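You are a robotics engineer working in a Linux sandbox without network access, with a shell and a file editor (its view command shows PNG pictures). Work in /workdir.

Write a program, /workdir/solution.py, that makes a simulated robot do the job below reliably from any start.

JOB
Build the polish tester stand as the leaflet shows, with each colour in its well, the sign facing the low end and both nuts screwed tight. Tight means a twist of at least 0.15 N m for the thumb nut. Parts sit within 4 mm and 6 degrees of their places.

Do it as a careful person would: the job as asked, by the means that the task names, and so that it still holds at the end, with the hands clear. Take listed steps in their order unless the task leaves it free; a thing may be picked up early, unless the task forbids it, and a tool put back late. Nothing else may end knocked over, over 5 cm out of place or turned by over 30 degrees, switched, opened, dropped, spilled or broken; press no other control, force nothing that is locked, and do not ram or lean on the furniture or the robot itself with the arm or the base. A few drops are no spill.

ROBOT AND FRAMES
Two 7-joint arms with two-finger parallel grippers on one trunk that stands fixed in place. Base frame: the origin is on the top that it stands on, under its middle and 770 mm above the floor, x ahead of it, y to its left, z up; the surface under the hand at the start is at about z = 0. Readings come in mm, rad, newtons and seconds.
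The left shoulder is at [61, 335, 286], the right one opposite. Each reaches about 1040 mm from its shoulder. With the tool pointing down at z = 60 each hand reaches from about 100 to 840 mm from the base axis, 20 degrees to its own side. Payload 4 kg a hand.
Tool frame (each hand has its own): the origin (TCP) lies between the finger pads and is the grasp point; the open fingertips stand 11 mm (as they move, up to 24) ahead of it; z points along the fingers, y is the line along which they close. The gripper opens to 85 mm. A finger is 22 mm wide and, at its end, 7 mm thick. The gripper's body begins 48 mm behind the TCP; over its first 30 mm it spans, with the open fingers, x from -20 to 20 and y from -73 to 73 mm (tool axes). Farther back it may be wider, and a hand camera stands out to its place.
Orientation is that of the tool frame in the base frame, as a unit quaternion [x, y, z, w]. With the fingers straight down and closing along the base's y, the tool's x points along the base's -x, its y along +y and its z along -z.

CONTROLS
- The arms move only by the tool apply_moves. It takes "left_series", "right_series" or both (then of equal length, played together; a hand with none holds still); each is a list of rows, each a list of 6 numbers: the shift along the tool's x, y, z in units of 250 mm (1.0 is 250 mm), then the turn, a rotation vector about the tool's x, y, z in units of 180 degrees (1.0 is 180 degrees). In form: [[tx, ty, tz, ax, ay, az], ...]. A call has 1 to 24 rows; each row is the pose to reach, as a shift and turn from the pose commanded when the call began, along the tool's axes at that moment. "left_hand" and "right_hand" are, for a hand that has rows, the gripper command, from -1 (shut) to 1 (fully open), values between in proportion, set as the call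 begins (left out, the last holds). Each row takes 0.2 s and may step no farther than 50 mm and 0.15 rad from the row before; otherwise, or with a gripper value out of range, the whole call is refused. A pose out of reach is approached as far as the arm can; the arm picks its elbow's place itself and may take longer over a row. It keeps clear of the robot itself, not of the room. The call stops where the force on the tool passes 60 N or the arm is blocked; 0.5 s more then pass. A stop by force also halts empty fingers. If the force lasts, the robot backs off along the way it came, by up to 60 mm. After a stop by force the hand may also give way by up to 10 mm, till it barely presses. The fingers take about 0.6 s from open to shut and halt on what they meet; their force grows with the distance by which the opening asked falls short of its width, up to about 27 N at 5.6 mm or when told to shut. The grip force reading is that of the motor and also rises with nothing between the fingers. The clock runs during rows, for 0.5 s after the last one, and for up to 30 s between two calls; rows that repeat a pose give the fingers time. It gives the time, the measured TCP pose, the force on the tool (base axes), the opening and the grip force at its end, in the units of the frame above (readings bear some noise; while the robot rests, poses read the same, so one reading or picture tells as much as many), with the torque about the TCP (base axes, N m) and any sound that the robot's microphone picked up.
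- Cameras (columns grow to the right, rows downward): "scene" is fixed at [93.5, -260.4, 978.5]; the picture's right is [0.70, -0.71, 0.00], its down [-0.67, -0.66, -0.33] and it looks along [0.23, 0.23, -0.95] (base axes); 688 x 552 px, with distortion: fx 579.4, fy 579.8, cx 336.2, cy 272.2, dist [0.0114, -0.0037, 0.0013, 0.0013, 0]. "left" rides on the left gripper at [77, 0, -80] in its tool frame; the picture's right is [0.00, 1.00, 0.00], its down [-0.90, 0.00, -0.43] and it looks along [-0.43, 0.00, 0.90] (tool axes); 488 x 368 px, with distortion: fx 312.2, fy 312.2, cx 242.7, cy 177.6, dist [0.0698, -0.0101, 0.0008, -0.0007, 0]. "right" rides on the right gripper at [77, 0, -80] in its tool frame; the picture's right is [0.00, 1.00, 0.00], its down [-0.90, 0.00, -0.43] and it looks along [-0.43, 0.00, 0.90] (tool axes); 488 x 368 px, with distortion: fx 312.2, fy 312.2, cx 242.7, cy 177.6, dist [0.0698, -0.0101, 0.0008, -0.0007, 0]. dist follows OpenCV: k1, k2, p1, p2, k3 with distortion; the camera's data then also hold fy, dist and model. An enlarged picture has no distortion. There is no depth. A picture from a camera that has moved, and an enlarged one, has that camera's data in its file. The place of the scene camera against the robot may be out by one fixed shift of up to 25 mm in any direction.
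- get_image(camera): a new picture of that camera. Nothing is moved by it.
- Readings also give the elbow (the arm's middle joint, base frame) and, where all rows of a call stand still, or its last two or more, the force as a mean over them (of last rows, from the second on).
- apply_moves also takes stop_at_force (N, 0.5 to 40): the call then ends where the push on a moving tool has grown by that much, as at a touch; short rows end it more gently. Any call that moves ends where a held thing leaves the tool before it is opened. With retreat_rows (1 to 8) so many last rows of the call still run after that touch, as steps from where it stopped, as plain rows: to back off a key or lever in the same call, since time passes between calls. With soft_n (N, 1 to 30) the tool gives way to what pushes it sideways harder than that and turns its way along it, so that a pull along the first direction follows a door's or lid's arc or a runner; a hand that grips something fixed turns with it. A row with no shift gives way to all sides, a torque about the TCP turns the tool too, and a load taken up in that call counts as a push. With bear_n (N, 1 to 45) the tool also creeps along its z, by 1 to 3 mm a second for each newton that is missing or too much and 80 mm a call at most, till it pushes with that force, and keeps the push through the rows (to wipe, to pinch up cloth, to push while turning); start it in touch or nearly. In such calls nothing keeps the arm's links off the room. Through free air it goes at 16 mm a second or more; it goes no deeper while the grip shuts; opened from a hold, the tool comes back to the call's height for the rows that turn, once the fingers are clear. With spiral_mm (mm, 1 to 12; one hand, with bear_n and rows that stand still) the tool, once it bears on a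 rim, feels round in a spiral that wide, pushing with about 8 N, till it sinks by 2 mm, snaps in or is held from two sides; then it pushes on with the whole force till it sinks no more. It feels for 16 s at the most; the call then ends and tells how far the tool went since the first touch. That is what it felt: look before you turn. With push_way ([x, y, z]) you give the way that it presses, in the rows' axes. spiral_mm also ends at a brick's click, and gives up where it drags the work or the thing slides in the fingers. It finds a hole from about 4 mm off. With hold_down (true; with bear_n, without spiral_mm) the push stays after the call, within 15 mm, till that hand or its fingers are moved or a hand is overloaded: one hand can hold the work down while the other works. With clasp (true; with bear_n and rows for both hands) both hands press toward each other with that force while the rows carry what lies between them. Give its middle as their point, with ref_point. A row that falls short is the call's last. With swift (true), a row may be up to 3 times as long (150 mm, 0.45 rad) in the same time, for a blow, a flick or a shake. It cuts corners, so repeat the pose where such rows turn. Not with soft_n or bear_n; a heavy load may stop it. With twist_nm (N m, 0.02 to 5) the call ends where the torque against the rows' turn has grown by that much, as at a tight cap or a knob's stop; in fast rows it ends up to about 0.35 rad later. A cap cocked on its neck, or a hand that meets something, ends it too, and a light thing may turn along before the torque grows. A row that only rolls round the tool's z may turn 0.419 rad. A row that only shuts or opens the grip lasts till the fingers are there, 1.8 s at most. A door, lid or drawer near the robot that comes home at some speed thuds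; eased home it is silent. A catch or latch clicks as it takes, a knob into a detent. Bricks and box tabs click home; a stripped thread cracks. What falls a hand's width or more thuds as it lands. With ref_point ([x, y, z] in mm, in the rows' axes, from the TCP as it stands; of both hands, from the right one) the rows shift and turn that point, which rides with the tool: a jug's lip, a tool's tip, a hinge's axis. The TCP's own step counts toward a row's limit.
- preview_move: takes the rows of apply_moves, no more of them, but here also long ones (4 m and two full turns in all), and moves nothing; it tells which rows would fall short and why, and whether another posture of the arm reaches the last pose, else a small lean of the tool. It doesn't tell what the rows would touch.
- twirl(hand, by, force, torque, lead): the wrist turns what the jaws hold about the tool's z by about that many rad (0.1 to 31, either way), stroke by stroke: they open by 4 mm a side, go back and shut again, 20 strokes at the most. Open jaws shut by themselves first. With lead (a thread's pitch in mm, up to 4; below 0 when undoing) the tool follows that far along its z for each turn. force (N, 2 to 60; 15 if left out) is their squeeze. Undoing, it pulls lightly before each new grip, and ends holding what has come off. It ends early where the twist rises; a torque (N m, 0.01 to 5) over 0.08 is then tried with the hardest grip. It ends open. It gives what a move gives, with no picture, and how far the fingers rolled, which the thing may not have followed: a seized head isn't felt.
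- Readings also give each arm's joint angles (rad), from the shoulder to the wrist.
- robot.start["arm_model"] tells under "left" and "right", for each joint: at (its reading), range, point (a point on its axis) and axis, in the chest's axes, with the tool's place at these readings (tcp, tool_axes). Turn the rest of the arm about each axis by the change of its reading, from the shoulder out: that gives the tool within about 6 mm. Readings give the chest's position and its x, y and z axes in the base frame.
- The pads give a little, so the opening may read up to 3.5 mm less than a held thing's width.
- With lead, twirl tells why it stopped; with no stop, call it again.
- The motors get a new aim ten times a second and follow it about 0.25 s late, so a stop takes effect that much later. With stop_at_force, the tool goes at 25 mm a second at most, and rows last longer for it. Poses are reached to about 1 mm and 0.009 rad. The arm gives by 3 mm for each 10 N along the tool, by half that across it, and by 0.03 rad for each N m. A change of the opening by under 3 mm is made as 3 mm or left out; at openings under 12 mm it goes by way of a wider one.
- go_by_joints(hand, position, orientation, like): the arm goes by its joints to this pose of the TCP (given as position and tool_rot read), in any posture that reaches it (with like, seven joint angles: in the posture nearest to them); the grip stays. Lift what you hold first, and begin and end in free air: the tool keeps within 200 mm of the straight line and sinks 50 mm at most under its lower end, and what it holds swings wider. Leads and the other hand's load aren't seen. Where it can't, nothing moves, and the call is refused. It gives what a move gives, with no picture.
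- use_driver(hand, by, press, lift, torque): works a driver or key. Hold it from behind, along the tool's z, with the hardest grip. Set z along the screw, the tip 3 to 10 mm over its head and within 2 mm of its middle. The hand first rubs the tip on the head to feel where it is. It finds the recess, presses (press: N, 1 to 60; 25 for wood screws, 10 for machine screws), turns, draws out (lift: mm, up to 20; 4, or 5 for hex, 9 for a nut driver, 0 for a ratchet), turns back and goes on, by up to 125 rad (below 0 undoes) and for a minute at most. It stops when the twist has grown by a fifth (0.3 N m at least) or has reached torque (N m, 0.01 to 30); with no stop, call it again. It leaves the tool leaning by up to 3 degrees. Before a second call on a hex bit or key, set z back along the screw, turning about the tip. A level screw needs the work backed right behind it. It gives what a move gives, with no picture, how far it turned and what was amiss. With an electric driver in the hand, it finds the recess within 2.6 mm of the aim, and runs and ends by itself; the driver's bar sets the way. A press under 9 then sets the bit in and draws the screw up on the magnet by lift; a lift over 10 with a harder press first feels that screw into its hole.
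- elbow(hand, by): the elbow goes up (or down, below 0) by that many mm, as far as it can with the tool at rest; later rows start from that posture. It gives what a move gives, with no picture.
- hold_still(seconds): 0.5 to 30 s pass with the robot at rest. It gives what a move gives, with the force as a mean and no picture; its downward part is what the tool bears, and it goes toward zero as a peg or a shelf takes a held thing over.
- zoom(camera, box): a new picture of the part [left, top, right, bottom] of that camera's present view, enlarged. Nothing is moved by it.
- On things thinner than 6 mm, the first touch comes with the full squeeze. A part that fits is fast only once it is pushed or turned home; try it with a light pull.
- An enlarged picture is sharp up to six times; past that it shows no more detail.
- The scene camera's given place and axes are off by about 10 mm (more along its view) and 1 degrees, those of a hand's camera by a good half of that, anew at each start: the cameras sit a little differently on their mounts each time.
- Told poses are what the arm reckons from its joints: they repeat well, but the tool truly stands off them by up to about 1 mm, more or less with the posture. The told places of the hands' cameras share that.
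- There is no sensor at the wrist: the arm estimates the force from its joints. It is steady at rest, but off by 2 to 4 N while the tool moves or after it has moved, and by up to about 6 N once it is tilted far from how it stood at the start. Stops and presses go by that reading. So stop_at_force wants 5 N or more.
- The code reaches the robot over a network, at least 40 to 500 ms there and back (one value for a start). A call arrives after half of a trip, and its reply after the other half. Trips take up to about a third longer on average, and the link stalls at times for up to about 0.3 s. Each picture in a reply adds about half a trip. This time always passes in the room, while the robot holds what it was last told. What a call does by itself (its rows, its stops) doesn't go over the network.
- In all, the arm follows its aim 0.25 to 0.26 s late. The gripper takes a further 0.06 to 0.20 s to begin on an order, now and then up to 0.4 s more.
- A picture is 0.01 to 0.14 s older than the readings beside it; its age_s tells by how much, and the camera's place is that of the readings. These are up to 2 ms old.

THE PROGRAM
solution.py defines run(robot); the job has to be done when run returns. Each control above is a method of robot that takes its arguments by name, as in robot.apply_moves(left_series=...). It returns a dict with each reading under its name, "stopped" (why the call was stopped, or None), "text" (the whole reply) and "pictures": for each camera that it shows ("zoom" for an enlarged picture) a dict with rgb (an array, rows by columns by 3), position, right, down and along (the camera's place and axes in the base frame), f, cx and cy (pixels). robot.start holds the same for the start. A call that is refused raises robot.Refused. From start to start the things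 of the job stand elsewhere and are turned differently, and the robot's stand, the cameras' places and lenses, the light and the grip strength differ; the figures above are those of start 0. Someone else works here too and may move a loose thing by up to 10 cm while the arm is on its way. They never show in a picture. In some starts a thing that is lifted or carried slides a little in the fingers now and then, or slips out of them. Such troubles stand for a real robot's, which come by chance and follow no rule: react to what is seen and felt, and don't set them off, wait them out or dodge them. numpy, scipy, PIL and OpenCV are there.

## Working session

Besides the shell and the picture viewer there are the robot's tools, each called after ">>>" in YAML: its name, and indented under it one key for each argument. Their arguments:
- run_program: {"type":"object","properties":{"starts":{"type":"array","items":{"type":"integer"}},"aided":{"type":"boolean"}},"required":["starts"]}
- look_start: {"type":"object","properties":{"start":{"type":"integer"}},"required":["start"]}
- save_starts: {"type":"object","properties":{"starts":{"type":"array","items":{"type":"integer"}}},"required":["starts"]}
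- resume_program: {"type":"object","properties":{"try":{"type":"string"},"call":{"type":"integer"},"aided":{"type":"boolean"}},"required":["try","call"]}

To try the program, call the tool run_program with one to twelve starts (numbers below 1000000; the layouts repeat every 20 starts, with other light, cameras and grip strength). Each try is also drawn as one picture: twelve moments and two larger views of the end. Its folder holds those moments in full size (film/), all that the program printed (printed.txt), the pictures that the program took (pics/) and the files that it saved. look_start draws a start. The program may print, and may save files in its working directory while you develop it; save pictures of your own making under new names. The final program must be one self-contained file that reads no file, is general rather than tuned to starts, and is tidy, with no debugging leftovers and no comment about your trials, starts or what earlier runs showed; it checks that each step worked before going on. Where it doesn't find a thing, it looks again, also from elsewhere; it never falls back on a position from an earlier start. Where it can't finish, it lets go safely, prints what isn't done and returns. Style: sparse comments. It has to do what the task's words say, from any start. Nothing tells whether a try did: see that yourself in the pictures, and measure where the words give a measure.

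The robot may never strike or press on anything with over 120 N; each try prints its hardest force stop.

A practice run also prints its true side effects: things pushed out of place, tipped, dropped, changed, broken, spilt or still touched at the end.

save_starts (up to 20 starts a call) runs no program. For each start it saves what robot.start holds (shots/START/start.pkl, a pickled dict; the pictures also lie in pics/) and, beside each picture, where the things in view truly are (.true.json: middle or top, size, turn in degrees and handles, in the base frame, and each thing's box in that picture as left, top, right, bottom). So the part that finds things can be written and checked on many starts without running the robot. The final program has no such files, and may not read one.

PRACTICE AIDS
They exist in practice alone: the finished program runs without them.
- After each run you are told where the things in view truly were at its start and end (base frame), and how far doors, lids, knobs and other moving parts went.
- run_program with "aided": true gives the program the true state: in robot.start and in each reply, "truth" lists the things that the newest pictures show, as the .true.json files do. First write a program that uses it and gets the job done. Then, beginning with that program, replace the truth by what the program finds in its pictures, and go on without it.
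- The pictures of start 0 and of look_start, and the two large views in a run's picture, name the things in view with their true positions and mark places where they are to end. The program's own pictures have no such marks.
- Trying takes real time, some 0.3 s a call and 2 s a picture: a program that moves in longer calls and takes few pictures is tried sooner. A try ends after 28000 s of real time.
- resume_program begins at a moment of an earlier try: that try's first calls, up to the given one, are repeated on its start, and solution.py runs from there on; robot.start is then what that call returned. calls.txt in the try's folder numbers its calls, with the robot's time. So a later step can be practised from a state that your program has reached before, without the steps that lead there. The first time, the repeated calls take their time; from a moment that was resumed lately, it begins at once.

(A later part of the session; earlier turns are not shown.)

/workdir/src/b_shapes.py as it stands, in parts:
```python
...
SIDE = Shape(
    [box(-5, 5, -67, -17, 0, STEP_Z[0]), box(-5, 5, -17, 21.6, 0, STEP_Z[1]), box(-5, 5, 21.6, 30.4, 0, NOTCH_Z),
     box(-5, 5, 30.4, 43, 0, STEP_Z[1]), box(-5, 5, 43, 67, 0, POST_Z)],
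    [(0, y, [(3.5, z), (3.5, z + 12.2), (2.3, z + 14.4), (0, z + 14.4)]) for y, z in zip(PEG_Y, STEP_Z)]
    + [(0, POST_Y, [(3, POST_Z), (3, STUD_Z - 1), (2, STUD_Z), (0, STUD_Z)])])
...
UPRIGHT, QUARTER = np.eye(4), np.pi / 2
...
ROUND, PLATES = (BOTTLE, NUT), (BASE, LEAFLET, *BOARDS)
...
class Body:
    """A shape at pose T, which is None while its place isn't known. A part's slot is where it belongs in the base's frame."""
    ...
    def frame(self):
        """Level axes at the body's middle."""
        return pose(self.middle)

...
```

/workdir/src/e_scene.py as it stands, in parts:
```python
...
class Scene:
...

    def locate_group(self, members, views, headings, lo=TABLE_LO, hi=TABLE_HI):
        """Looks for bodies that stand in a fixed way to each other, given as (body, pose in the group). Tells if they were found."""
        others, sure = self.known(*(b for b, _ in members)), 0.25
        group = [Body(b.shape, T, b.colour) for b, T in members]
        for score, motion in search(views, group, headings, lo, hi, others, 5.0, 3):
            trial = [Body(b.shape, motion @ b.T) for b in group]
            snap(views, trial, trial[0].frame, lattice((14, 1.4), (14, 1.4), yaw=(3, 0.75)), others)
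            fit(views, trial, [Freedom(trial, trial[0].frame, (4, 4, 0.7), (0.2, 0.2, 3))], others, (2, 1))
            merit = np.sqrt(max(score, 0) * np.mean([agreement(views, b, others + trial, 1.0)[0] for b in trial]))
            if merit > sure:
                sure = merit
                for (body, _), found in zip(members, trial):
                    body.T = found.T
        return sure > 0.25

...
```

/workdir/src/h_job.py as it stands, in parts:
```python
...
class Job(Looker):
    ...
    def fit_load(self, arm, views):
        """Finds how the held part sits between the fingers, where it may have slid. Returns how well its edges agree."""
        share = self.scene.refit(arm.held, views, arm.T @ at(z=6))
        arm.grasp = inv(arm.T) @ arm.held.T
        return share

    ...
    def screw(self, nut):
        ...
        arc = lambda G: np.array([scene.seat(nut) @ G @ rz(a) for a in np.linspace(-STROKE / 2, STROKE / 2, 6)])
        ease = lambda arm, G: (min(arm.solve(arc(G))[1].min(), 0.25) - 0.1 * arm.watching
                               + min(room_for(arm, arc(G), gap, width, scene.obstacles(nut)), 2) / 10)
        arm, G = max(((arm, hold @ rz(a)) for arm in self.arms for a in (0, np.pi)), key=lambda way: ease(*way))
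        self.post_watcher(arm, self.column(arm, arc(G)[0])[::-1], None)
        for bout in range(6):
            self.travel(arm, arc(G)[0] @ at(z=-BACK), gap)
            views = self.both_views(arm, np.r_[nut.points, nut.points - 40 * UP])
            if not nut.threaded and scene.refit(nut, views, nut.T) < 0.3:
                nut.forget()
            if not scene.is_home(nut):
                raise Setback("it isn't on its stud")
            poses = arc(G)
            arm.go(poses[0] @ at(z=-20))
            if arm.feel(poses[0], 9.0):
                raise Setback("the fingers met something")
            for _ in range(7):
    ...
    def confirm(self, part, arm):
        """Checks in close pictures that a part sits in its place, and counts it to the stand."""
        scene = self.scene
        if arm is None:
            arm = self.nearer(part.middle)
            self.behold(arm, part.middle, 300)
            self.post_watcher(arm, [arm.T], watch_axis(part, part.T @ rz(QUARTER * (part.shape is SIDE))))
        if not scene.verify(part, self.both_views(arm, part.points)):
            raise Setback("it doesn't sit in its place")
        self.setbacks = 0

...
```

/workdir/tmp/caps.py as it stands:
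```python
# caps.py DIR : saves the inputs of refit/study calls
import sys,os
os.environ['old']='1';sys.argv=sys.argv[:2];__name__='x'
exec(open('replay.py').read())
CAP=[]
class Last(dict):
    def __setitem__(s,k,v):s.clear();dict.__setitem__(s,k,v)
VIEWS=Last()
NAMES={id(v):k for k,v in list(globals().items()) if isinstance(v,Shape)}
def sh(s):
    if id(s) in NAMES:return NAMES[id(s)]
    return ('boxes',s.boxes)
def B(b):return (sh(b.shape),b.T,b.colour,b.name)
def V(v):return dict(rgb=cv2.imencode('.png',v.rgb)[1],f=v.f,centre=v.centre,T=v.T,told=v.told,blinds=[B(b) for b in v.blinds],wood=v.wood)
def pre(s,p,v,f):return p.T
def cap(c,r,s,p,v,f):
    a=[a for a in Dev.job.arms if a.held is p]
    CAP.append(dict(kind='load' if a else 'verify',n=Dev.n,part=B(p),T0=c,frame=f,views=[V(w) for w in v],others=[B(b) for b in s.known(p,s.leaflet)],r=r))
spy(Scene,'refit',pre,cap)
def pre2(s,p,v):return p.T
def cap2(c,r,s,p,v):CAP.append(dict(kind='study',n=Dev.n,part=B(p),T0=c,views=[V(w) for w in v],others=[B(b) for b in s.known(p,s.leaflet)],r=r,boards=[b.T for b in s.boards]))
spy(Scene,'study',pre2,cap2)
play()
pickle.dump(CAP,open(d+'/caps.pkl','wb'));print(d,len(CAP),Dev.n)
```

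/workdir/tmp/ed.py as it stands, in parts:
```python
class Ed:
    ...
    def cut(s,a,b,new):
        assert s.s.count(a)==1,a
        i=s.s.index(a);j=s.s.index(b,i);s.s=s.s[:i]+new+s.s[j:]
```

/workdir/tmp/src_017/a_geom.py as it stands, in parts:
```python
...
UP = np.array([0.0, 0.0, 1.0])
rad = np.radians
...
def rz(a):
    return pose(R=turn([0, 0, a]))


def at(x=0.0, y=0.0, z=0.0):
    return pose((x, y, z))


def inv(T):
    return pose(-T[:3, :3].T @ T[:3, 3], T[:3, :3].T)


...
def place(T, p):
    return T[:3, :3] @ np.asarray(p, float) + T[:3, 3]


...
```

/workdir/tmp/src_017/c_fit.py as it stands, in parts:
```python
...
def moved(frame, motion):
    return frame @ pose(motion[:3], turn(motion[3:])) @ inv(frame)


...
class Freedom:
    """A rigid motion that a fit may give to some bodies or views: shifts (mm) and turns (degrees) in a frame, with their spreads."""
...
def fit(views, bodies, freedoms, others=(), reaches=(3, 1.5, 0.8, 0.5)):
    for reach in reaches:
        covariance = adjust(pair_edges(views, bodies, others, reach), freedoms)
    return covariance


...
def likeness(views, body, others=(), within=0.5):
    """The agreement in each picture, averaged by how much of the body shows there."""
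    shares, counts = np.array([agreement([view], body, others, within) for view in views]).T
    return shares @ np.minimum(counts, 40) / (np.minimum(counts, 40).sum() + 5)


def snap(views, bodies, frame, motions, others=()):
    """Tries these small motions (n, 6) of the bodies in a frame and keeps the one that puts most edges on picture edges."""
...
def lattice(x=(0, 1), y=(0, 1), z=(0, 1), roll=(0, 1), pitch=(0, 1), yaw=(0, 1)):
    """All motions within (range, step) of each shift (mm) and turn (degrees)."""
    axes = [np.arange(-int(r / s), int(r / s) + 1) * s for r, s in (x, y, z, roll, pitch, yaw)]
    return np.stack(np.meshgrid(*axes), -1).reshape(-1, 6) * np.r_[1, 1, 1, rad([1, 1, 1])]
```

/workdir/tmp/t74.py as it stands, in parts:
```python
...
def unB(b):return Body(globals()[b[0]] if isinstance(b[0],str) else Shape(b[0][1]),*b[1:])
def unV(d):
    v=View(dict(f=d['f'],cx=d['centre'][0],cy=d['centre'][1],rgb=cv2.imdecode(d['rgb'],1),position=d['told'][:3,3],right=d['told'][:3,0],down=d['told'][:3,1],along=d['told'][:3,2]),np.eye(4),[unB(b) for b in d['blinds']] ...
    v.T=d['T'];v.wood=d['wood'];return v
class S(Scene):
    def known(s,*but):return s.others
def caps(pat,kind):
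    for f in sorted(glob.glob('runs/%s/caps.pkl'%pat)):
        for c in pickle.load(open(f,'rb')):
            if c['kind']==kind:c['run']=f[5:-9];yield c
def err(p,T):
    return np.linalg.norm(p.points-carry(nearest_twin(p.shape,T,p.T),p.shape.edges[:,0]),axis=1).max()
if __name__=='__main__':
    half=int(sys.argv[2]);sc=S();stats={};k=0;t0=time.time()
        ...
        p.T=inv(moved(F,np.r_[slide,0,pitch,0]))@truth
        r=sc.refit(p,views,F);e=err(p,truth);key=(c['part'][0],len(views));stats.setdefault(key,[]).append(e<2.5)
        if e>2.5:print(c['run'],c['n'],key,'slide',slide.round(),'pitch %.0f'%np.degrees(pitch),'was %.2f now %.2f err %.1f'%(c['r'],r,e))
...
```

```bash
cd /workdir && (OMP_NUM_THREADS=1 m=4 python3 tmp/t74.py '02*' 0 > tmp/o0.txt & OMP_NUM_THREADS=1 m=4 python3 tmp/t74.py '02*' 1 > tmp/o1.txt; wait); cat tmp/o0.txt tmp/o1.txt; sed -n 1,150p src/d_find.py
```

```text
020_start103 74 ('SIDE', 2) slide [-1.  0. 26.] pitch -11 was 0.59 now 0.35 err 54.4
020_start103 258 ('BOTTLE', 2) slide [2. 0. 8.] pitch 3 was 0.60 now 0.58 err 3.0
020_start104 128 ('BRACE', 2) slide [1. 0. 4.] pitch 0 was 0.80 now 0.79 err 9.2
020_start104 264 ('BOTTLE', 2) slide [ 1.  0. 20.] pitch 3 was 0.82 now 0.47 err 9.8
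020_start104 440 ('NUT', 1) slide [11.  0.  9.] pitch 0 was 0.74 now 0.46 err 17.7
020_start104 577 ('NUT', 2) slide [-0.  0. 21.] pitch -10 was 0.74 now 0.39 err 3.4
020_start113 244 ('BOTTLE', 2) slide [ 3. -0. 18.] pitch -0 was 0.57 now 0.34 err 32.5
020_start113 286 ('BOTTLE', 2) slide [ 1.  0. 23.] pitch -0 was 0.53 now 0.33 err 22.3
020_start113 361 ('NUT', 2) slide [ 1. -0. 23.] pitch 0 was 0.81 now 0.37 err 35.3
020_start113 520 ('NUT', 2) slide [ 0.  0. 22.] pitch 5 was 0.75 now 0.31 err 25.8
021_start115 204 ('BOTTLE', 2) slide [-1.  0.  6.] pitch 6 was 0.62 now 0.59 err 2.7
021_start115 295 ('BOTTLE', 2) slide [-6. -0. 25.] pitch -4 was 0.64 now 0.40 err 37.0
021_start115 345 ('NUT', 1) slide [ 2. -0. 16.] pitch -0 was 0.77 now 0.36 err 43.9
021_start117 255 ('BOTTLE', 2) slide [-3.  0. 16.] pitch 8 was 0.57 now 0.53 err 12.4
021_start117 300 ('BOTTLE', 2) slide [ 4.  0. 26.] pitch 0 was 0.64 now 0.38 err 42.3
021_start117 558 ('NUT', 2) slide [ 1. -0. 18.] pitch 10 was 0.81 now 0.35 err 24.6
021_start118 194 ('BOTTLE', 2) slide [-0.  0. 17.] pitch -1 was 0.65 now 0.49 err 21.8
021_start118 243 ('BOTTLE', 2) slide [ 1. -0.  3.] pitch 8 was 0.69 now 0.59 err 3.6
021_start118 519 ('NUT', 2) slide [ 0.  0. 28.] pitch -3 was 0.81 now 0.46 err 42.0
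{('BOTTLE', 1): (np.int64(1), 1), ('BOTTLE', 2): (np.int64(13), 23), ('BRACE', 2): (np.int64(2), 3), ('NUT', 1): (np.int64(0), 2), ('NUT', 2): (np.int64(6), 11), ('SIDE', 2): (np.int64(8), 9), ('SIGN', 2): (np.int64(3), 3), ('TRAY', 2): (np.int64(7), 7)} 66.69852805137634
020_start103 262 ('BOTTLE', 2) slide [ 2.  0. 23.] pitch -0 was 0.67 now 0.54 err 30.4
020_start104 93 ('BRACE', 2) slide [ 7.  0. 25.] pitch -9 was 0.63 now 0.00 err 39.9
020_start104 313 ('BOTTLE', 2) slide [ 1. -0.  9.] pitch 0 was 0.52 now 0.46 err 2.8
020_start113 202 ('BOTTLE', 2) slide [-2.  0. 27.] pitch 4 was 0.61 now 0.37 err 27.9
020_start113 248 ('BOTTLE', 2) slide [ 2. -0. 17.] pitch -0 was 0.73 now 0.48 err 29.7
020_start113 290 ('BOTTLE', 2) slide [-4.  0. 26.] pitch -0 was 0.70 now 0.37 err 11.4
021_start100 100 ('BRACE', 2) slide [ 8.  0. 24.] pitch -2 was 0.69 now 0.36 err 16.1
021_start115 208 ('BOTTLE', 2) slide [-4.  0. 13.] pitch 2 was 0.77 now 0.42 err 9.6
021_start117 183 ('BOTTLE', 2) slide [ 3.  0. 25.] pitch 3 was 0.71 now 0.40 err 43.8
021_start117 275 ('BOTTLE', 2) slide [-2. -0. 18.] pitch 0 was 0.55 now 0.42 err 3.6
021_start117 317 ('BOTTLE', 2) slide [-1. -0. 23.] pitch 0 was 0.53 now 0.00 err 23.3
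021_start118 260 ('BOTTLE', 1) slide [ 1.  0. 12.] pitch 3 was 0.62 now 0.43 err 35.9
021_start118 308 ('BOTTLE', 2) slide [10. -0. 25.] pitch 0 was 0.63 now 0.46 err 41.2
021_start118 357 ('SIGN', 2) slide [-0.  0.  9.] pitch -0 was 0.76 now 0.76 err 3.2
{('BOTTLE', 1): (np.int64(1), 2), ('BOTTLE', 2): (np.int64(13), 23), ('BRACE', 2): (np.int64(5), 7), ('NUT', 1): (np.int64(2), 2), ('NUT', 2): (np.int64(8), 8), ('SIDE', 2): (np.int64(7), 7), ('SIGN', 2): (np.int64(3), 4), ('TRAY', 2): (np.int64(7), 7)} 62.46332669258118


# ---------------------------------------------------------------- finding things by their colours

# Each colour as it looks beside wood of colour WOOD: two shades that it ranges between, and how far it strays from them.
WOOD = (195, 150, 98)
PALETTE = {"wood": ((200, 160, 111), (170, 124, 76), 0.028), "board": ((206, 187, 152), (137, 112, 84), 0.028),
           "white": ((232, 230, 225), (180, 171, 157), 0.028),
           "brown": ((150, 98, 66), (108, 65, 38), 0.036), "pink": ((224, 194, 195), (134, 94, 97), 0.023),
           "black": ((92, 93, 95), (22, 18, 15), 0.055), "gold": ((156, 105, 29), (125, 74, 9), 0.055),
           "red": ((135, 58, 47), (151, 26, 26), 0.064), "orange": ((190, 104, 58), (183, 76, 22), 0.05),
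           "yellow": ((172, 143, 62), (178, 140, 25), 0.055), "green": ((80, 100, 62), (60, 115, 63), 0.075),
           "blue": ((70, 80, 100), (48, 76, 130), 0.057), "purple": ((104, 74, 100), (88, 50, 110), 0.065)}


def tone(rgb):
    """Brightness and two colour ratios."""
    return np.log(np.asarray(rgb, np.float32) + 10) @ np.array([[0.1, 1, 0], [0.1, -1, 1], [0.1, 0, -1]], np.float32)


def wood_tone(view, guess, steady):
    """The tone of the table's wood in a picture. With steady, only its brightness may differ from the guess."""
    F = tone(cv2.blur(view.rgb, (3, 3))[::4, ::4]).reshape(-1, 3)
    for width in (0.08, 0.08) if steady else (0.2, 0.12, 0.08):
        like = F[(np.linalg.norm((F - guess)[:, 1:], axis=1) < width) & (np.abs(F[:, 0] - guess[0]) < 0.15)]
        if len(like) > 300:
            guess = np.r_[np.median(like[:, 0]), guess[1:]] if steady else np.median(like, 0)
    return guess


def colour_odds(rgb, wood):
    """For each colour of the palette, the chance that these pixels show it."""
    F = tone(rgb) - np.float32(wood) + tone(WOOD)
    odds = {}
    for name, (a, b, stray) in PALETTE.items():
        D, along = F - tone(a), tone(b) - tone(a)
        length = float(np.linalg.norm(along))
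        t = D @ (along / length)
        far = np.einsum("...k,...k", D, D) - t * t + (t - np.clip(t, 0, length)) ** 2
        odds[name] = 1 / np.square(np.square(1 + far / (5 * stray ** 2))) / (stray ** 2 * (length + 2.5 * stray))
    odds["black"] += 3 * np.clip((tone((55, 55, 55))[0] - F[..., 0]) / 0.1, 0, 1)
    total = sum(odds.values()) + 0.3
    return {name: p / total for name, p in odds.items()}


def odds_of(view):
    if view.odds is None:
        view.odds = colour_odds(cv2.GaussianBlur(view.rgb, (0, 0), 0.7), view.wood)
    return view.odds


def clear_of(view, bodies):
    """A picture that is 0 where these bodies or the arms stand and 1 elsewhere."""
    mask = np.ones(view.rgb.shape[:2], np.uint8)
    for body in [*bodies, *view.blinds]:
        for corners in body.shape.silhouette():
            P = carry(body.T, corners)
            if view.pixel(P).max() * view.f > 20:
                cv2.fillConvexPoly(mask, cv2.convexHull(np.rint(np.clip(view.project(P), -1e5, 1e5)).astype(np.int32)), 0)
    return cv2.erode(mask, np.ones((3, 3), np.uint8)).astype(np.float32)


class Evidence:
    """The chance of each colour on level planes over a part of the table, from several views, known bodies left out."""

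    def __init__(self, views, lo, hi, cell, known):
        self.views, self.lo, self.cell = views, np.asarray(lo, float), cell
        self.size = tuple(np.ceil((np.asarray(hi) - lo) / cell).astype(int) + 1)
        self.masks = [clear_of(v, known) for v in views]
        self.pictures, self.levels = {}, {}

    def warped(self, pictures, z):
        total = np.zeros(self.size[::-1], np.float32)
        for view, picture in zip(self.views, pictures):
            K = np.array([[view.f, 0, view.centre[0]], [0, view.f, view.centre[1]], [0, 0, 1]])
            H = K @ inv(view.T)[:3] @ np.array([[self.cell, 0, self.lo[0]], [0, self.cell, self.lo[1]], [0, 0, z], [0, 0, 1]])
            total += cv2.warpPerspective(picture, H, self.size, flags=cv2.INTER_LINEAR | cv2.WARP_INVERSE_MAP)
        return total

    def level(self, colour, z):
        z = round(z / 5) * 5
        if colour not in self.pictures:
            self.pictures[colour] = [odds_of(v)[colour] * m for v, m in zip(self.views, self.masks)]
        if z not in self.levels:
            self.levels[z] = self.warped(self.masks, z) + 0.15
        if (colour, z) not in self.levels:
            self.levels[colour, z] = (self.warped(self.pictures[colour], z) + 0.03) / self.levels[z]
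        return self.levels[colour, z]


def border(points, offset, count=32):
    """Level points spread along the outline of some points, so far outside it."""
    corners = cv2.convexHull(points[:, :2].astype(np.float32))[:, 0]
    rim = np.concatenate([np.linspace(a, b, 2 + int(np.linalg.norm(b - a)))[:-1] + offset * unit((b - a)[::-1] * (1, -1))
                          for a, b in zip(corners, np.roll(corners, -1, 0))])
    return np.c_[rim[np.linspace(0, len(rim), count, endpoint=False).astype(int)], np.zeros(count)]


def patches_of(body):
    """The colours that a body shows, each with points where it does."""
    shape, P = body.shape, body.shape.skin
    if shape in PLATES:
        P = border(shape.edges[:, 0], -8, 48) + shape.boxes[0, 1, 2] * UP
    patches = [(body.colour, P)]
    if shape is BOTTLE:
        patches = [(body.colour, P[P[:, 2] < 34]), ("white", P[P[:, 2] > 42])]
    return [(colour, carry(body.T, P)) for colour, P in patches]


def pattern(bodies):
    """The bodies' coloured patches, then a ring of points round the first body where its colour should have ended."""
    first, edge = bodies[0], bodies[0].shape.edges[:, 0]
    if first.shape in PLATES:
        around = carry(first.T, border(edge, 8, 48) + first.shape.boxes[0, 1, 2] * UP)
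    else:
        around = border(carry(first.T, edge), 7) + (first.heights[0] + 6) * UP
    return [patch for b in bodies for patch in patches_of(b)] + [(first.colour, around)]


def search(views, bodies, headings, lo, hi, known=(), cell=4.0, count=2):
    """The likeliest places between lo and hi for a group of bodies that is given at the origin, as (score, motion)."""
    patches = pattern(bodies)
    pad = int(max(np.linalg.norm(P[:, :2], axis=1).max() for _, P in patches) / cell) + 2
    evidence = Evidence(views, np.asarray(lo) - pad * cell, np.asarray(hi) + pad * cell, cell, known)
    layers = [[evidence.level(colour, z) for z in P[:, 2]] for colour, P in patches]
    nx, ny = np.array(evidence.size) - 2 * pad
    best, facing = np.full((ny, nx), -1, np.float32), np.zeros((ny, nx))
    for a in headings:
        means = np.zeros((len(patches), ny, nx), np.float32)
        for mean, (_, P), levels in zip(means, patches, layers):
            for (i, j), level in zip(np.rint(carry(rz(a), P)[:, :2] / cell).astype(int) + pad, levels):
                cv2.scaleAdd(level[j:j + ny, i:i + nx], 1 / len(P), mean, mean)
        score = means[:-1].prod(0) ** (1 / (len(means) - 1)) * (1 - 0.8 * means[-1])
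        facing[score > best] = a
        best = np.maximum(best, score)
    found, r = [], int(max(22, bodies[0].shape.radius / 2) / cell)
    for _ in range(count):
        j, i = np.unravel_index(best.argmax(), best.shape)
        found.append((float(best[j, i]), at(lo[0] + i * cell, lo[1] + j * cell) @ rz(facing[j, i])))
        best[max(j - r, 0):j + r + 1, max(i - r, 0):i + r + 1] = -1
    return found


def headings_for(shape, rest):
    level = abs(rest[2, 2]) > 0.99
    if shape in ROUND and level:
        return [0.0]
    return np.arange(0, np.pi if level and shape in (BASE, TRAY, BRACE, SIGN) else 2 * np.pi, min(0.25, 7 / shape.radius))
```

```bash
cd /workdir && cp -r src tmp/src_021 && cat > tmp/t75.py <<'EOF'
import sys
_a=sys.argv
__name__='x'
exec(open('tmp/t74.py').read())
E=lambda k,d:float(os.environ.get(k,d))
def refit(self, part, views, frame):
    others, best, found = self.known(part, self.leaflet), 0, part.T
    down, step = -frame[2, :3] * (1, 0, 1), min(2.0, 50 / part.shape.radius)
    pitches = (0, -10, 10, -20, 20) if part.shape in ROUND else (0, -5, 5, -10, 10, -16, 16, -24, 24)
    starts = [None] + sorted(((drop, pitch) for drop in (0, 13, 26) for pitch in pitches), key=lambda s: s[0] / 2.5 + abs(s[1]))
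    for start in starts:
        drop, pitch = start or (0, 0)
        trial = Body(part.shape, moved(frame, [*drop * down, 0, rad(pitch), 0]) @ part.T, part.colour)
        if start:
            snap(views, [trial], frame, lattice(x=(E('x',14), 1), z=(E('z',9), 1), pitch=(5, step)), others)
            if E('fine',1):snap(views, [trial], frame, lattice(x=(3, 0.5), z=(3, 0.5), pitch=(3, step / 2)), others)
        fit(views, [trial], [Freedom([trial], frame, (2, 0.7, 2), (0.5, 1.5, 0.5))], others, (1.5, 1, 0.6, 0.5))
        slide = place(trial.T @ inv(part.T), frame[:3, 3]) - frame[:3, 3]
        share = likeness(views, trial, others) - (0.03 + 0.002 * abs(pitch) if start else 0) - E('pen',0.003) * np.linalg.norm(slide)-E('up',0.006)*max(0,slide[2])
        if share > max(best, 0.3):
            best, found = share, trial.T
        if best > 0.66 and start:
            break
    part.T = found
    return best
Scene.refit=refit
src=open('tmp/t74.py').read()
exec(src[src.index("if __name__"):].replace("__name__=='__main__'","1"))
EOF
cat > tmp/two.sh <<'EOF'
#!/bin/bash
# two.sh script : runs both halves
(OMP_NUM_THREADS=1 python3 $1 '02*' 0 > tmp/o0.txt & OMP_NUM_THREADS=1 python3 $1 '02*' 1 > tmp/o1.txt; wait); cat tmp/o0.txt tmp/o1.txt | sed 's/np.int64//g'
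EOF
chmod +x tmp/two.sh; m=4 tmp/two.sh tmp/t75.py
```

```text
020_start103 258 ('BOTTLE', 2) slide [2. 0. 8.] pitch 3 was 0.60 now 0.58 err 2.8
020_start104 128 ('BRACE', 2) slide [1. 0. 4.] pitch 0 was 0.80 now 0.79 err 9.2
020_start113 286 ('BOTTLE', 2) slide [ 1.  0. 23.] pitch -0 was 0.53 now 0.44 err 2.7
{('BOTTLE', 1): ((1), 1), ('BOTTLE', 2): ((21), 23), ('BRACE', 2): ((2), 3), ('NUT', 1): ((2), 2), ('NUT', 2): ((11), 11), ('SIDE', 2): ((9), 9), ('SIGN', 2): ((3), 3), ('TRAY', 2): ((7), 7)} 85.74889278411865
020_start103 262 ('BOTTLE', 2) slide [ 2.  0. 23.] pitch -0 was 0.67 now 0.61 err 2.9
021_start100 100 ('BRACE', 2) slide [ 8.  0. 24.] pitch -2 was 0.69 now 0.70 err 9.7
021_start118 357 ('SIGN', 2) slide [-0.  0.  9.] pitch -0 was 0.76 now 0.76 err 3.2
{('BOTTLE', 1): ((2), 2), ('BOTTLE', 2): ((22), 23), ('BRACE', 2): ((6), 7), ('NUT', 1): ((2), 2), ('NUT', 2): ((8), 8), ('SIDE', 2): ((7), 7), ('SIGN', 2): ((3), 4), ('TRAY', 2): ((7), 7)} 75.23807311058044
```

```bash
cd /workdir && cat > tmp/e1.py <<'EOF'
exec(open('tmp/ed.py').read())
with Ed('src/e_scene.py') as r:
    r.cut('    def refit(self, part, views, frame):','    def locate_group(','''    def refit(self, part, views, frame, way):
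        """Fits a part that may have slid, mostly one way, and turned in the x-z plane of a frame. Returns how well its edges agree."""
        others, best, found = self.known(part, self.leaflet), 0, part.T
        slope, step = way @ frame[:3, :3] * (1, 0, 1), min(2.0, 50 / part.shape.radius)
        pitches = (0, -10, 10, -20, 20) if part.shape in ROUND else (0, -5, 5, -10, 10, -16, 16, -24, 24)
        starts = sorted(((far, pitch) for far in (0, 13, 26) for pitch in pitches), key=lambda start: start[0] / 2.5 + abs(start[1]))
        for k, (far, pitch) in enumerate([(0, 0)] + starts):
            trial = Body(part.shape, moved(frame, [*far * slope, 0, rad(pitch), 0]) @ part.T)
            if k:
                snap(views, [trial], frame, lattice(x=(16, 1), z=(9, 1), pitch=(5, step)), others)
                snap(views, [trial], frame, lattice(x=(3, 0.5), z=(3, 0.5), pitch=(3, step / 2)), others)
            fit(views, [trial], [Freedom([trial], frame, (2, 0.7, 2), (0.5, 1.5, 0.5))], others, (1.5, 1, 0.6, 0.5))
            slide = place(trial.T @ inv(part.T), frame[:3, 3]) - frame[:3, 3]
            doubt = 0.03 * (k > 0) + 0.002 * abs(pitch) + 0.003 * np.linalg.norm(slide) + 0.004 * max(0, -slide @ way)
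            share = likeness(views, trial, others) - doubt
            if share > max(best, 0.3):
                best, found = share, trial.T
            if k and best > (0.66 if k < 8 else 0.56):
                break
        part.T = found
        return best

''')
    r("rz(QUARTER * (part.shape is SIDE)))\n        if likeness","rz(QUARTER * (part.shape is SIDE)), UP)\n        if likeness")
with Ed('src/h_job.py') as r:
    r("arm.T @ at(z=6))","arm.T @ at(z=6), -UP)")
    r("scene.refit(nut, views, nut.T)","scene.refit(nut, views, nut.T, UP)")
EOF
cat tmp/ed.py; python3 tmp/e1.py; grep -n "def locate_group" src/e_scene.py; grep -n "refit" hooks.py replay.py tmp/fake.py tmp/caps.py; sed -i 's/r=sc.refit(p,views,F);/r=sc.refit(p,views,F,-UP);/' tmp/t74.py; cat dev.py | head -20
```

```text
class Ed:
    def __init__(s,p):s.p='/workdir/'+p;s.s=open(s.p).read()
    def __enter__(s):return s
    def __exit__(s,*a):
        if a[0] is None:open(s.p,'w').write(s.s)
    def __call__(s,a,b,n=1):
        assert s.s.count(a)==n,(s.s.count(a),a)
        s.s=s.s.replace(a,b)
    def cut(s,a,b,new):
        assert s.s.count(a)==1,a
        i=s.s.index(a);j=s.s.index(b,i);s.s=s.s[:i]+new+s.s[j:]
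203:    def locate_group(self, members, views, headings, lo=TABLE_LO, hi=TABLE_HI):
hooks.py:75:def refitted(c, r, s, p, v, f):
hooks.py:76:    if not any(a.held is p for a in Dev.job.arms): log('refit', p.name, r2(r), off_seat(p), [r2(agreement([w], p, s.known(p, s.leaflet))[0]) for w in v], [r2(presence(w, p, s.known(p, s.leaflet))) for w in v])
hooks.py:77:spy(Scene, 'refit', None, refitted)
tmp/fake.py:44:    for n,v in dict(update=None,settle=1,study=1,follow_stand=True,fit_stand=1,refit=1,line_up=None).items():setattr(Scene,n,lambda *a,v=v,**k:v)
tmp/caps.py:1:# caps.py DIR : saves the inputs of refit/study calls
tmp/caps.py:19:spy(Scene,'refit',pre,cap)
import glob,pickle,sys,time,json,os
for _f in sorted(glob.glob('/workdir/src/*.py')):exec(compile(open(_f).read(),_f,'exec'))
np.set_printoptions(precision=2,suppress=True,linewidth=170)
NOM=pose([77,0,-80],Rotation.from_matrix(np.array([[0,1,0],[-.9028,0,-.43],[-.43,0,.9028]]).T).as_matrix())
SHAPES={'base':BASE,'side':SIDE,'brace':BRACE,'tray':TRAY,'sign':SIGN,'polish tester':BOTTLE,'nut':NUT}
def truth_bodies(truth):
    L={(t['name'],tuple(t['centre'])):t for l in truth if l for t in l};out=[]
    for t in L.values():
        for k,S in SHAPES.items():
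            if k in t['name'] and 'board' not in t['name']:
                if any(b.name==t['name'] and np.linalg.norm(b.middle-t['centre'])<20 for b in out):continue
                tilt=t['tilt'];T=at(*t['centre'])@rz(rad(t['yaw']))
                if tilt:
                    T=T@rx(rad(-tilt if S is SIGN or (S is BOTTLE and t['yaw']<0 and t['centre'][0]>400) or (S is BOTTLE and t['yaw']>0 and t['centre'][0]<400) else tilt))
                b=Body(S,T@at(*-S.middle));b.name=t['name'];b.tilt=tilt;out.append(b)
    return out
def survey_data():
    D={}
    for f in sorted(glob.glob('/workdir/runs/00[67]_start*/data.pkl')):
        s=int(f.split('start')[1].split('/')[0])
```

```bash
cd /workdir && sed -i 's/def refitted(c, r, s, p, v, f):/def refitted(c, r, s, p, v, f, w):/' hooks.py && sed -i 's/def pre(s,p,v,f):/def pre(s,p,v,f,w):/; s/def cap(c,r,s,p,v,f):/def cap(c,r,s,p,v,f,w):/' tmp/caps.py && tmp/two.sh tmp/t74.py
```

```text
020_start103 102 ('BRACE', 2) slide [ 7.  0. 14.] pitch 7 was 0.76 now 0.68 err 11.9
020_start103 215 ('BOTTLE', 2) slide [12.  0. 12.] pitch 13 was 0.58 now 0.51 err 2.6
020_start103 258 ('BOTTLE', 2) slide [2. 0. 8.] pitch 3 was 0.60 now 0.58 err 2.8
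020_start104 128 ('BRACE', 2) slide [1. 0. 4.] pitch 0 was 0.80 now 0.79 err 9.2
020_start104 287 ('BOTTLE', 2) slide [ 0. -0.  7.] pitch -5 was 0.58 now 0.55 err 6.1
020_start113 286 ('BOTTLE', 2) slide [ 1.  0. 23.] pitch -0 was 0.53 now 0.44 err 2.7
021_start118 312 ('BOTTLE', 2) slide [ 0. -0.  3.] pitch 0 was 0.66 now 0.61 err 5.6
{('BOTTLE', 1): ((2), 2), ('BOTTLE', 2): ((40), 45), ('BRACE', 1): ((1), 1), ('BRACE', 2): ((5), 7), ('NUT', 1): ((7), 7), ('NUT', 2): ((18), 18), ('SIDE', 2): ((17), 17), ('SIGN', 2): ((8), 8), ('TRAY', 2): ((14), 14)} 87.73787474632263
021_start100 100 ('BRACE', 2) slide [ 8.  0. 24.] pitch -2 was 0.69 now 0.70 err 9.7
021_start115 277 ('BOTTLE', 2) slide [-0.  0. 15.] pitch 18 was 0.64 now 0.58 err 2.8
021_start117 99 ('BRACE', 2) slide [ 6.  0. 18.] pitch -0 was 0.81 now 0.71 err 7.6
021_start118 331 ('BOTTLE', 2) slide [ 1.  0. 13.] pitch 6 was 0.52 now 0.48 err 3.0
021_start118 357 ('SIGN', 2) slide [-0.  0.  9.] pitch -0 was 0.76 now 0.76 err 3.2
{('BOTTLE', 1): ((4), 4), ('BOTTLE', 2): ((44), 46), ('BRACE', 2): ((8), 10), ('NUT', 1): ((5), 5), ('NUT', 2): ((18), 18), ('SIDE', 2): ((16), 16), ('SIGN', 2): ((6), 7), ('TRAY', 2): ((14), 14)} 88.75916719436646
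```

```bash
cd /workdir && cat > tmp/t76.py <<'EOF'
import sys
__name__='x'
exec(open('tmp/t74.py').read())
half=int(sys.argv[2]);sc=S();k=0;t0=time.time();n=0
for kind in ('verify','load'):
  for c in caps(sys.argv[1],kind):
    k+=1
    if k%int(os.environ.get('m',2))!=half:continue
    views=[unV(v) for v in c['views']];sc.others=[unB(b) for b in c['others']];p=unB(c['part']);old=p.T;p.T=c['T0']
    r=sc.refit(p,views,c['frame'],UP if kind=='verify' else -UP);e=err(p,old);n+=1
    if e>1.5 or abs(r-c['r'])>.07:print(kind,c['run'],c['n'],c['part'][0],len(views),'was %.2f now %.2f diff %.1f; from start: old %.1f new %.1f'%(c['r'],r,e,err(Body(p.shape,old),c['T0']),err(p,c['T0'])))
print(n,time.time()-t0)
EOF
tmp/two.sh tmp/t76.py
```

```text
load 020_start103 255 BOTTLE 2 was 0.64 now 0.61 diff 4.5; from start: old 4.1 new 1.1
load 021_start100 317 BOTTLE 2 was 0.00 now 0.50 diff 21.8; from start: old 0.0 new 21.8
load 021_start100 330 BOTTLE 2 was 0.00 now 0.51 diff 21.9; from start: old 0.0 new 21.9
load 021_start100 342 BOTTLE 2 was 0.00 now 0.52 diff 21.9; from start: old 0.0 new 21.9
load 021_start100 354 BOTTLE 2 was 0.00 now 0.51 diff 21.9; from start: old 0.0 new 21.9
load 021_start100 366 BOTTLE 2 was 0.00 now 0.52 diff 21.9; from start: old 0.0 new 21.9
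load 021_start100 378 BOTTLE 2 was 0.00 now 0.50 diff 21.8; from start: old 0.0 new 21.8
load 021_start100 390 BOTTLE 2 was 0.00 now 0.51 diff 22.0; from start: old 0.0 new 22.0
load 021_start100 402 BOTTLE 2 was 0.00 now 0.50 diff 21.9; from start: old 0.0 new 21.9
load 021_start100 414 BOTTLE 2 was 0.00 now 0.52 diff 21.9; from start: old 0.0 new 21.9
load 021_start100 426 BOTTLE 2 was 0.00 now 0.55 diff 21.9; from start: old 0.0 new 21.9
load 021_start115 277 BOTTLE 2 was 0.64 now 0.64 diff 2.8; from start: old 2.4 new 4.4
load 021_start117 317 BOTTLE 2 was 0.53 now 0.52 diff 2.2; from start: old 16.9 new 17.4
load 021_start118 260 BOTTLE 1 was 0.62 now 0.60 diff 7.5; from start: old 1.9 new 7.8
load 021_start118 287 BOTTLE 2 was 0.58 now 0.58 diff 5.4; from start: old 5.7 new 0.9
226 92.83958673477173
load 020_start104 287 BOTTLE 2 was 0.58 now 0.58 diff 5.3; from start: old 0.9 new 4.5
load 021_start100 324 BOTTLE 2 was 0.00 now 0.52 diff 21.9; from start: old 0.0 new 21.9
load 021_start100 336 BOTTLE 2 was 0.00 now 0.51 diff 21.9; from start: old 0.0 new 21.9
load 021_start100 348 BOTTLE 2 was 0.00 now 0.51 diff 21.8; from start: old 0.0 new 21.8
load 021_start100 360 BOTTLE 2 was 0.00 now 0.53 diff 21.8; from start: old 0.0 new 21.8
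load 021_start100 372 BOTTLE 2 was 0.00 now 0.53 diff 21.9; from start: old 0.0 new 21.9
load 021_start100 384 BOTTLE 2 was 0.00 now 0.51 diff 22.0; from start: old 0.0 new 22.0
load 021_start100 396 BOTTLE 2 was 0.00 now 0.52 diff 21.9; from start: old 0.0 new 21.9
load 021_start100 408 BOTTLE 2 was 0.00 now 0.51 diff 21.9; from start: old 0.0 new 21.9
load 021_start100 420 BOTTLE 2 was 0.00 now 0.52 diff 21.9; from start: old 0.0 new 21.9
load 021_start117 255 BOTTLE 2 was 0.57 now 0.64 diff 1.6; from start: old 2.4 new 3.3
227 90.09968161582947
```

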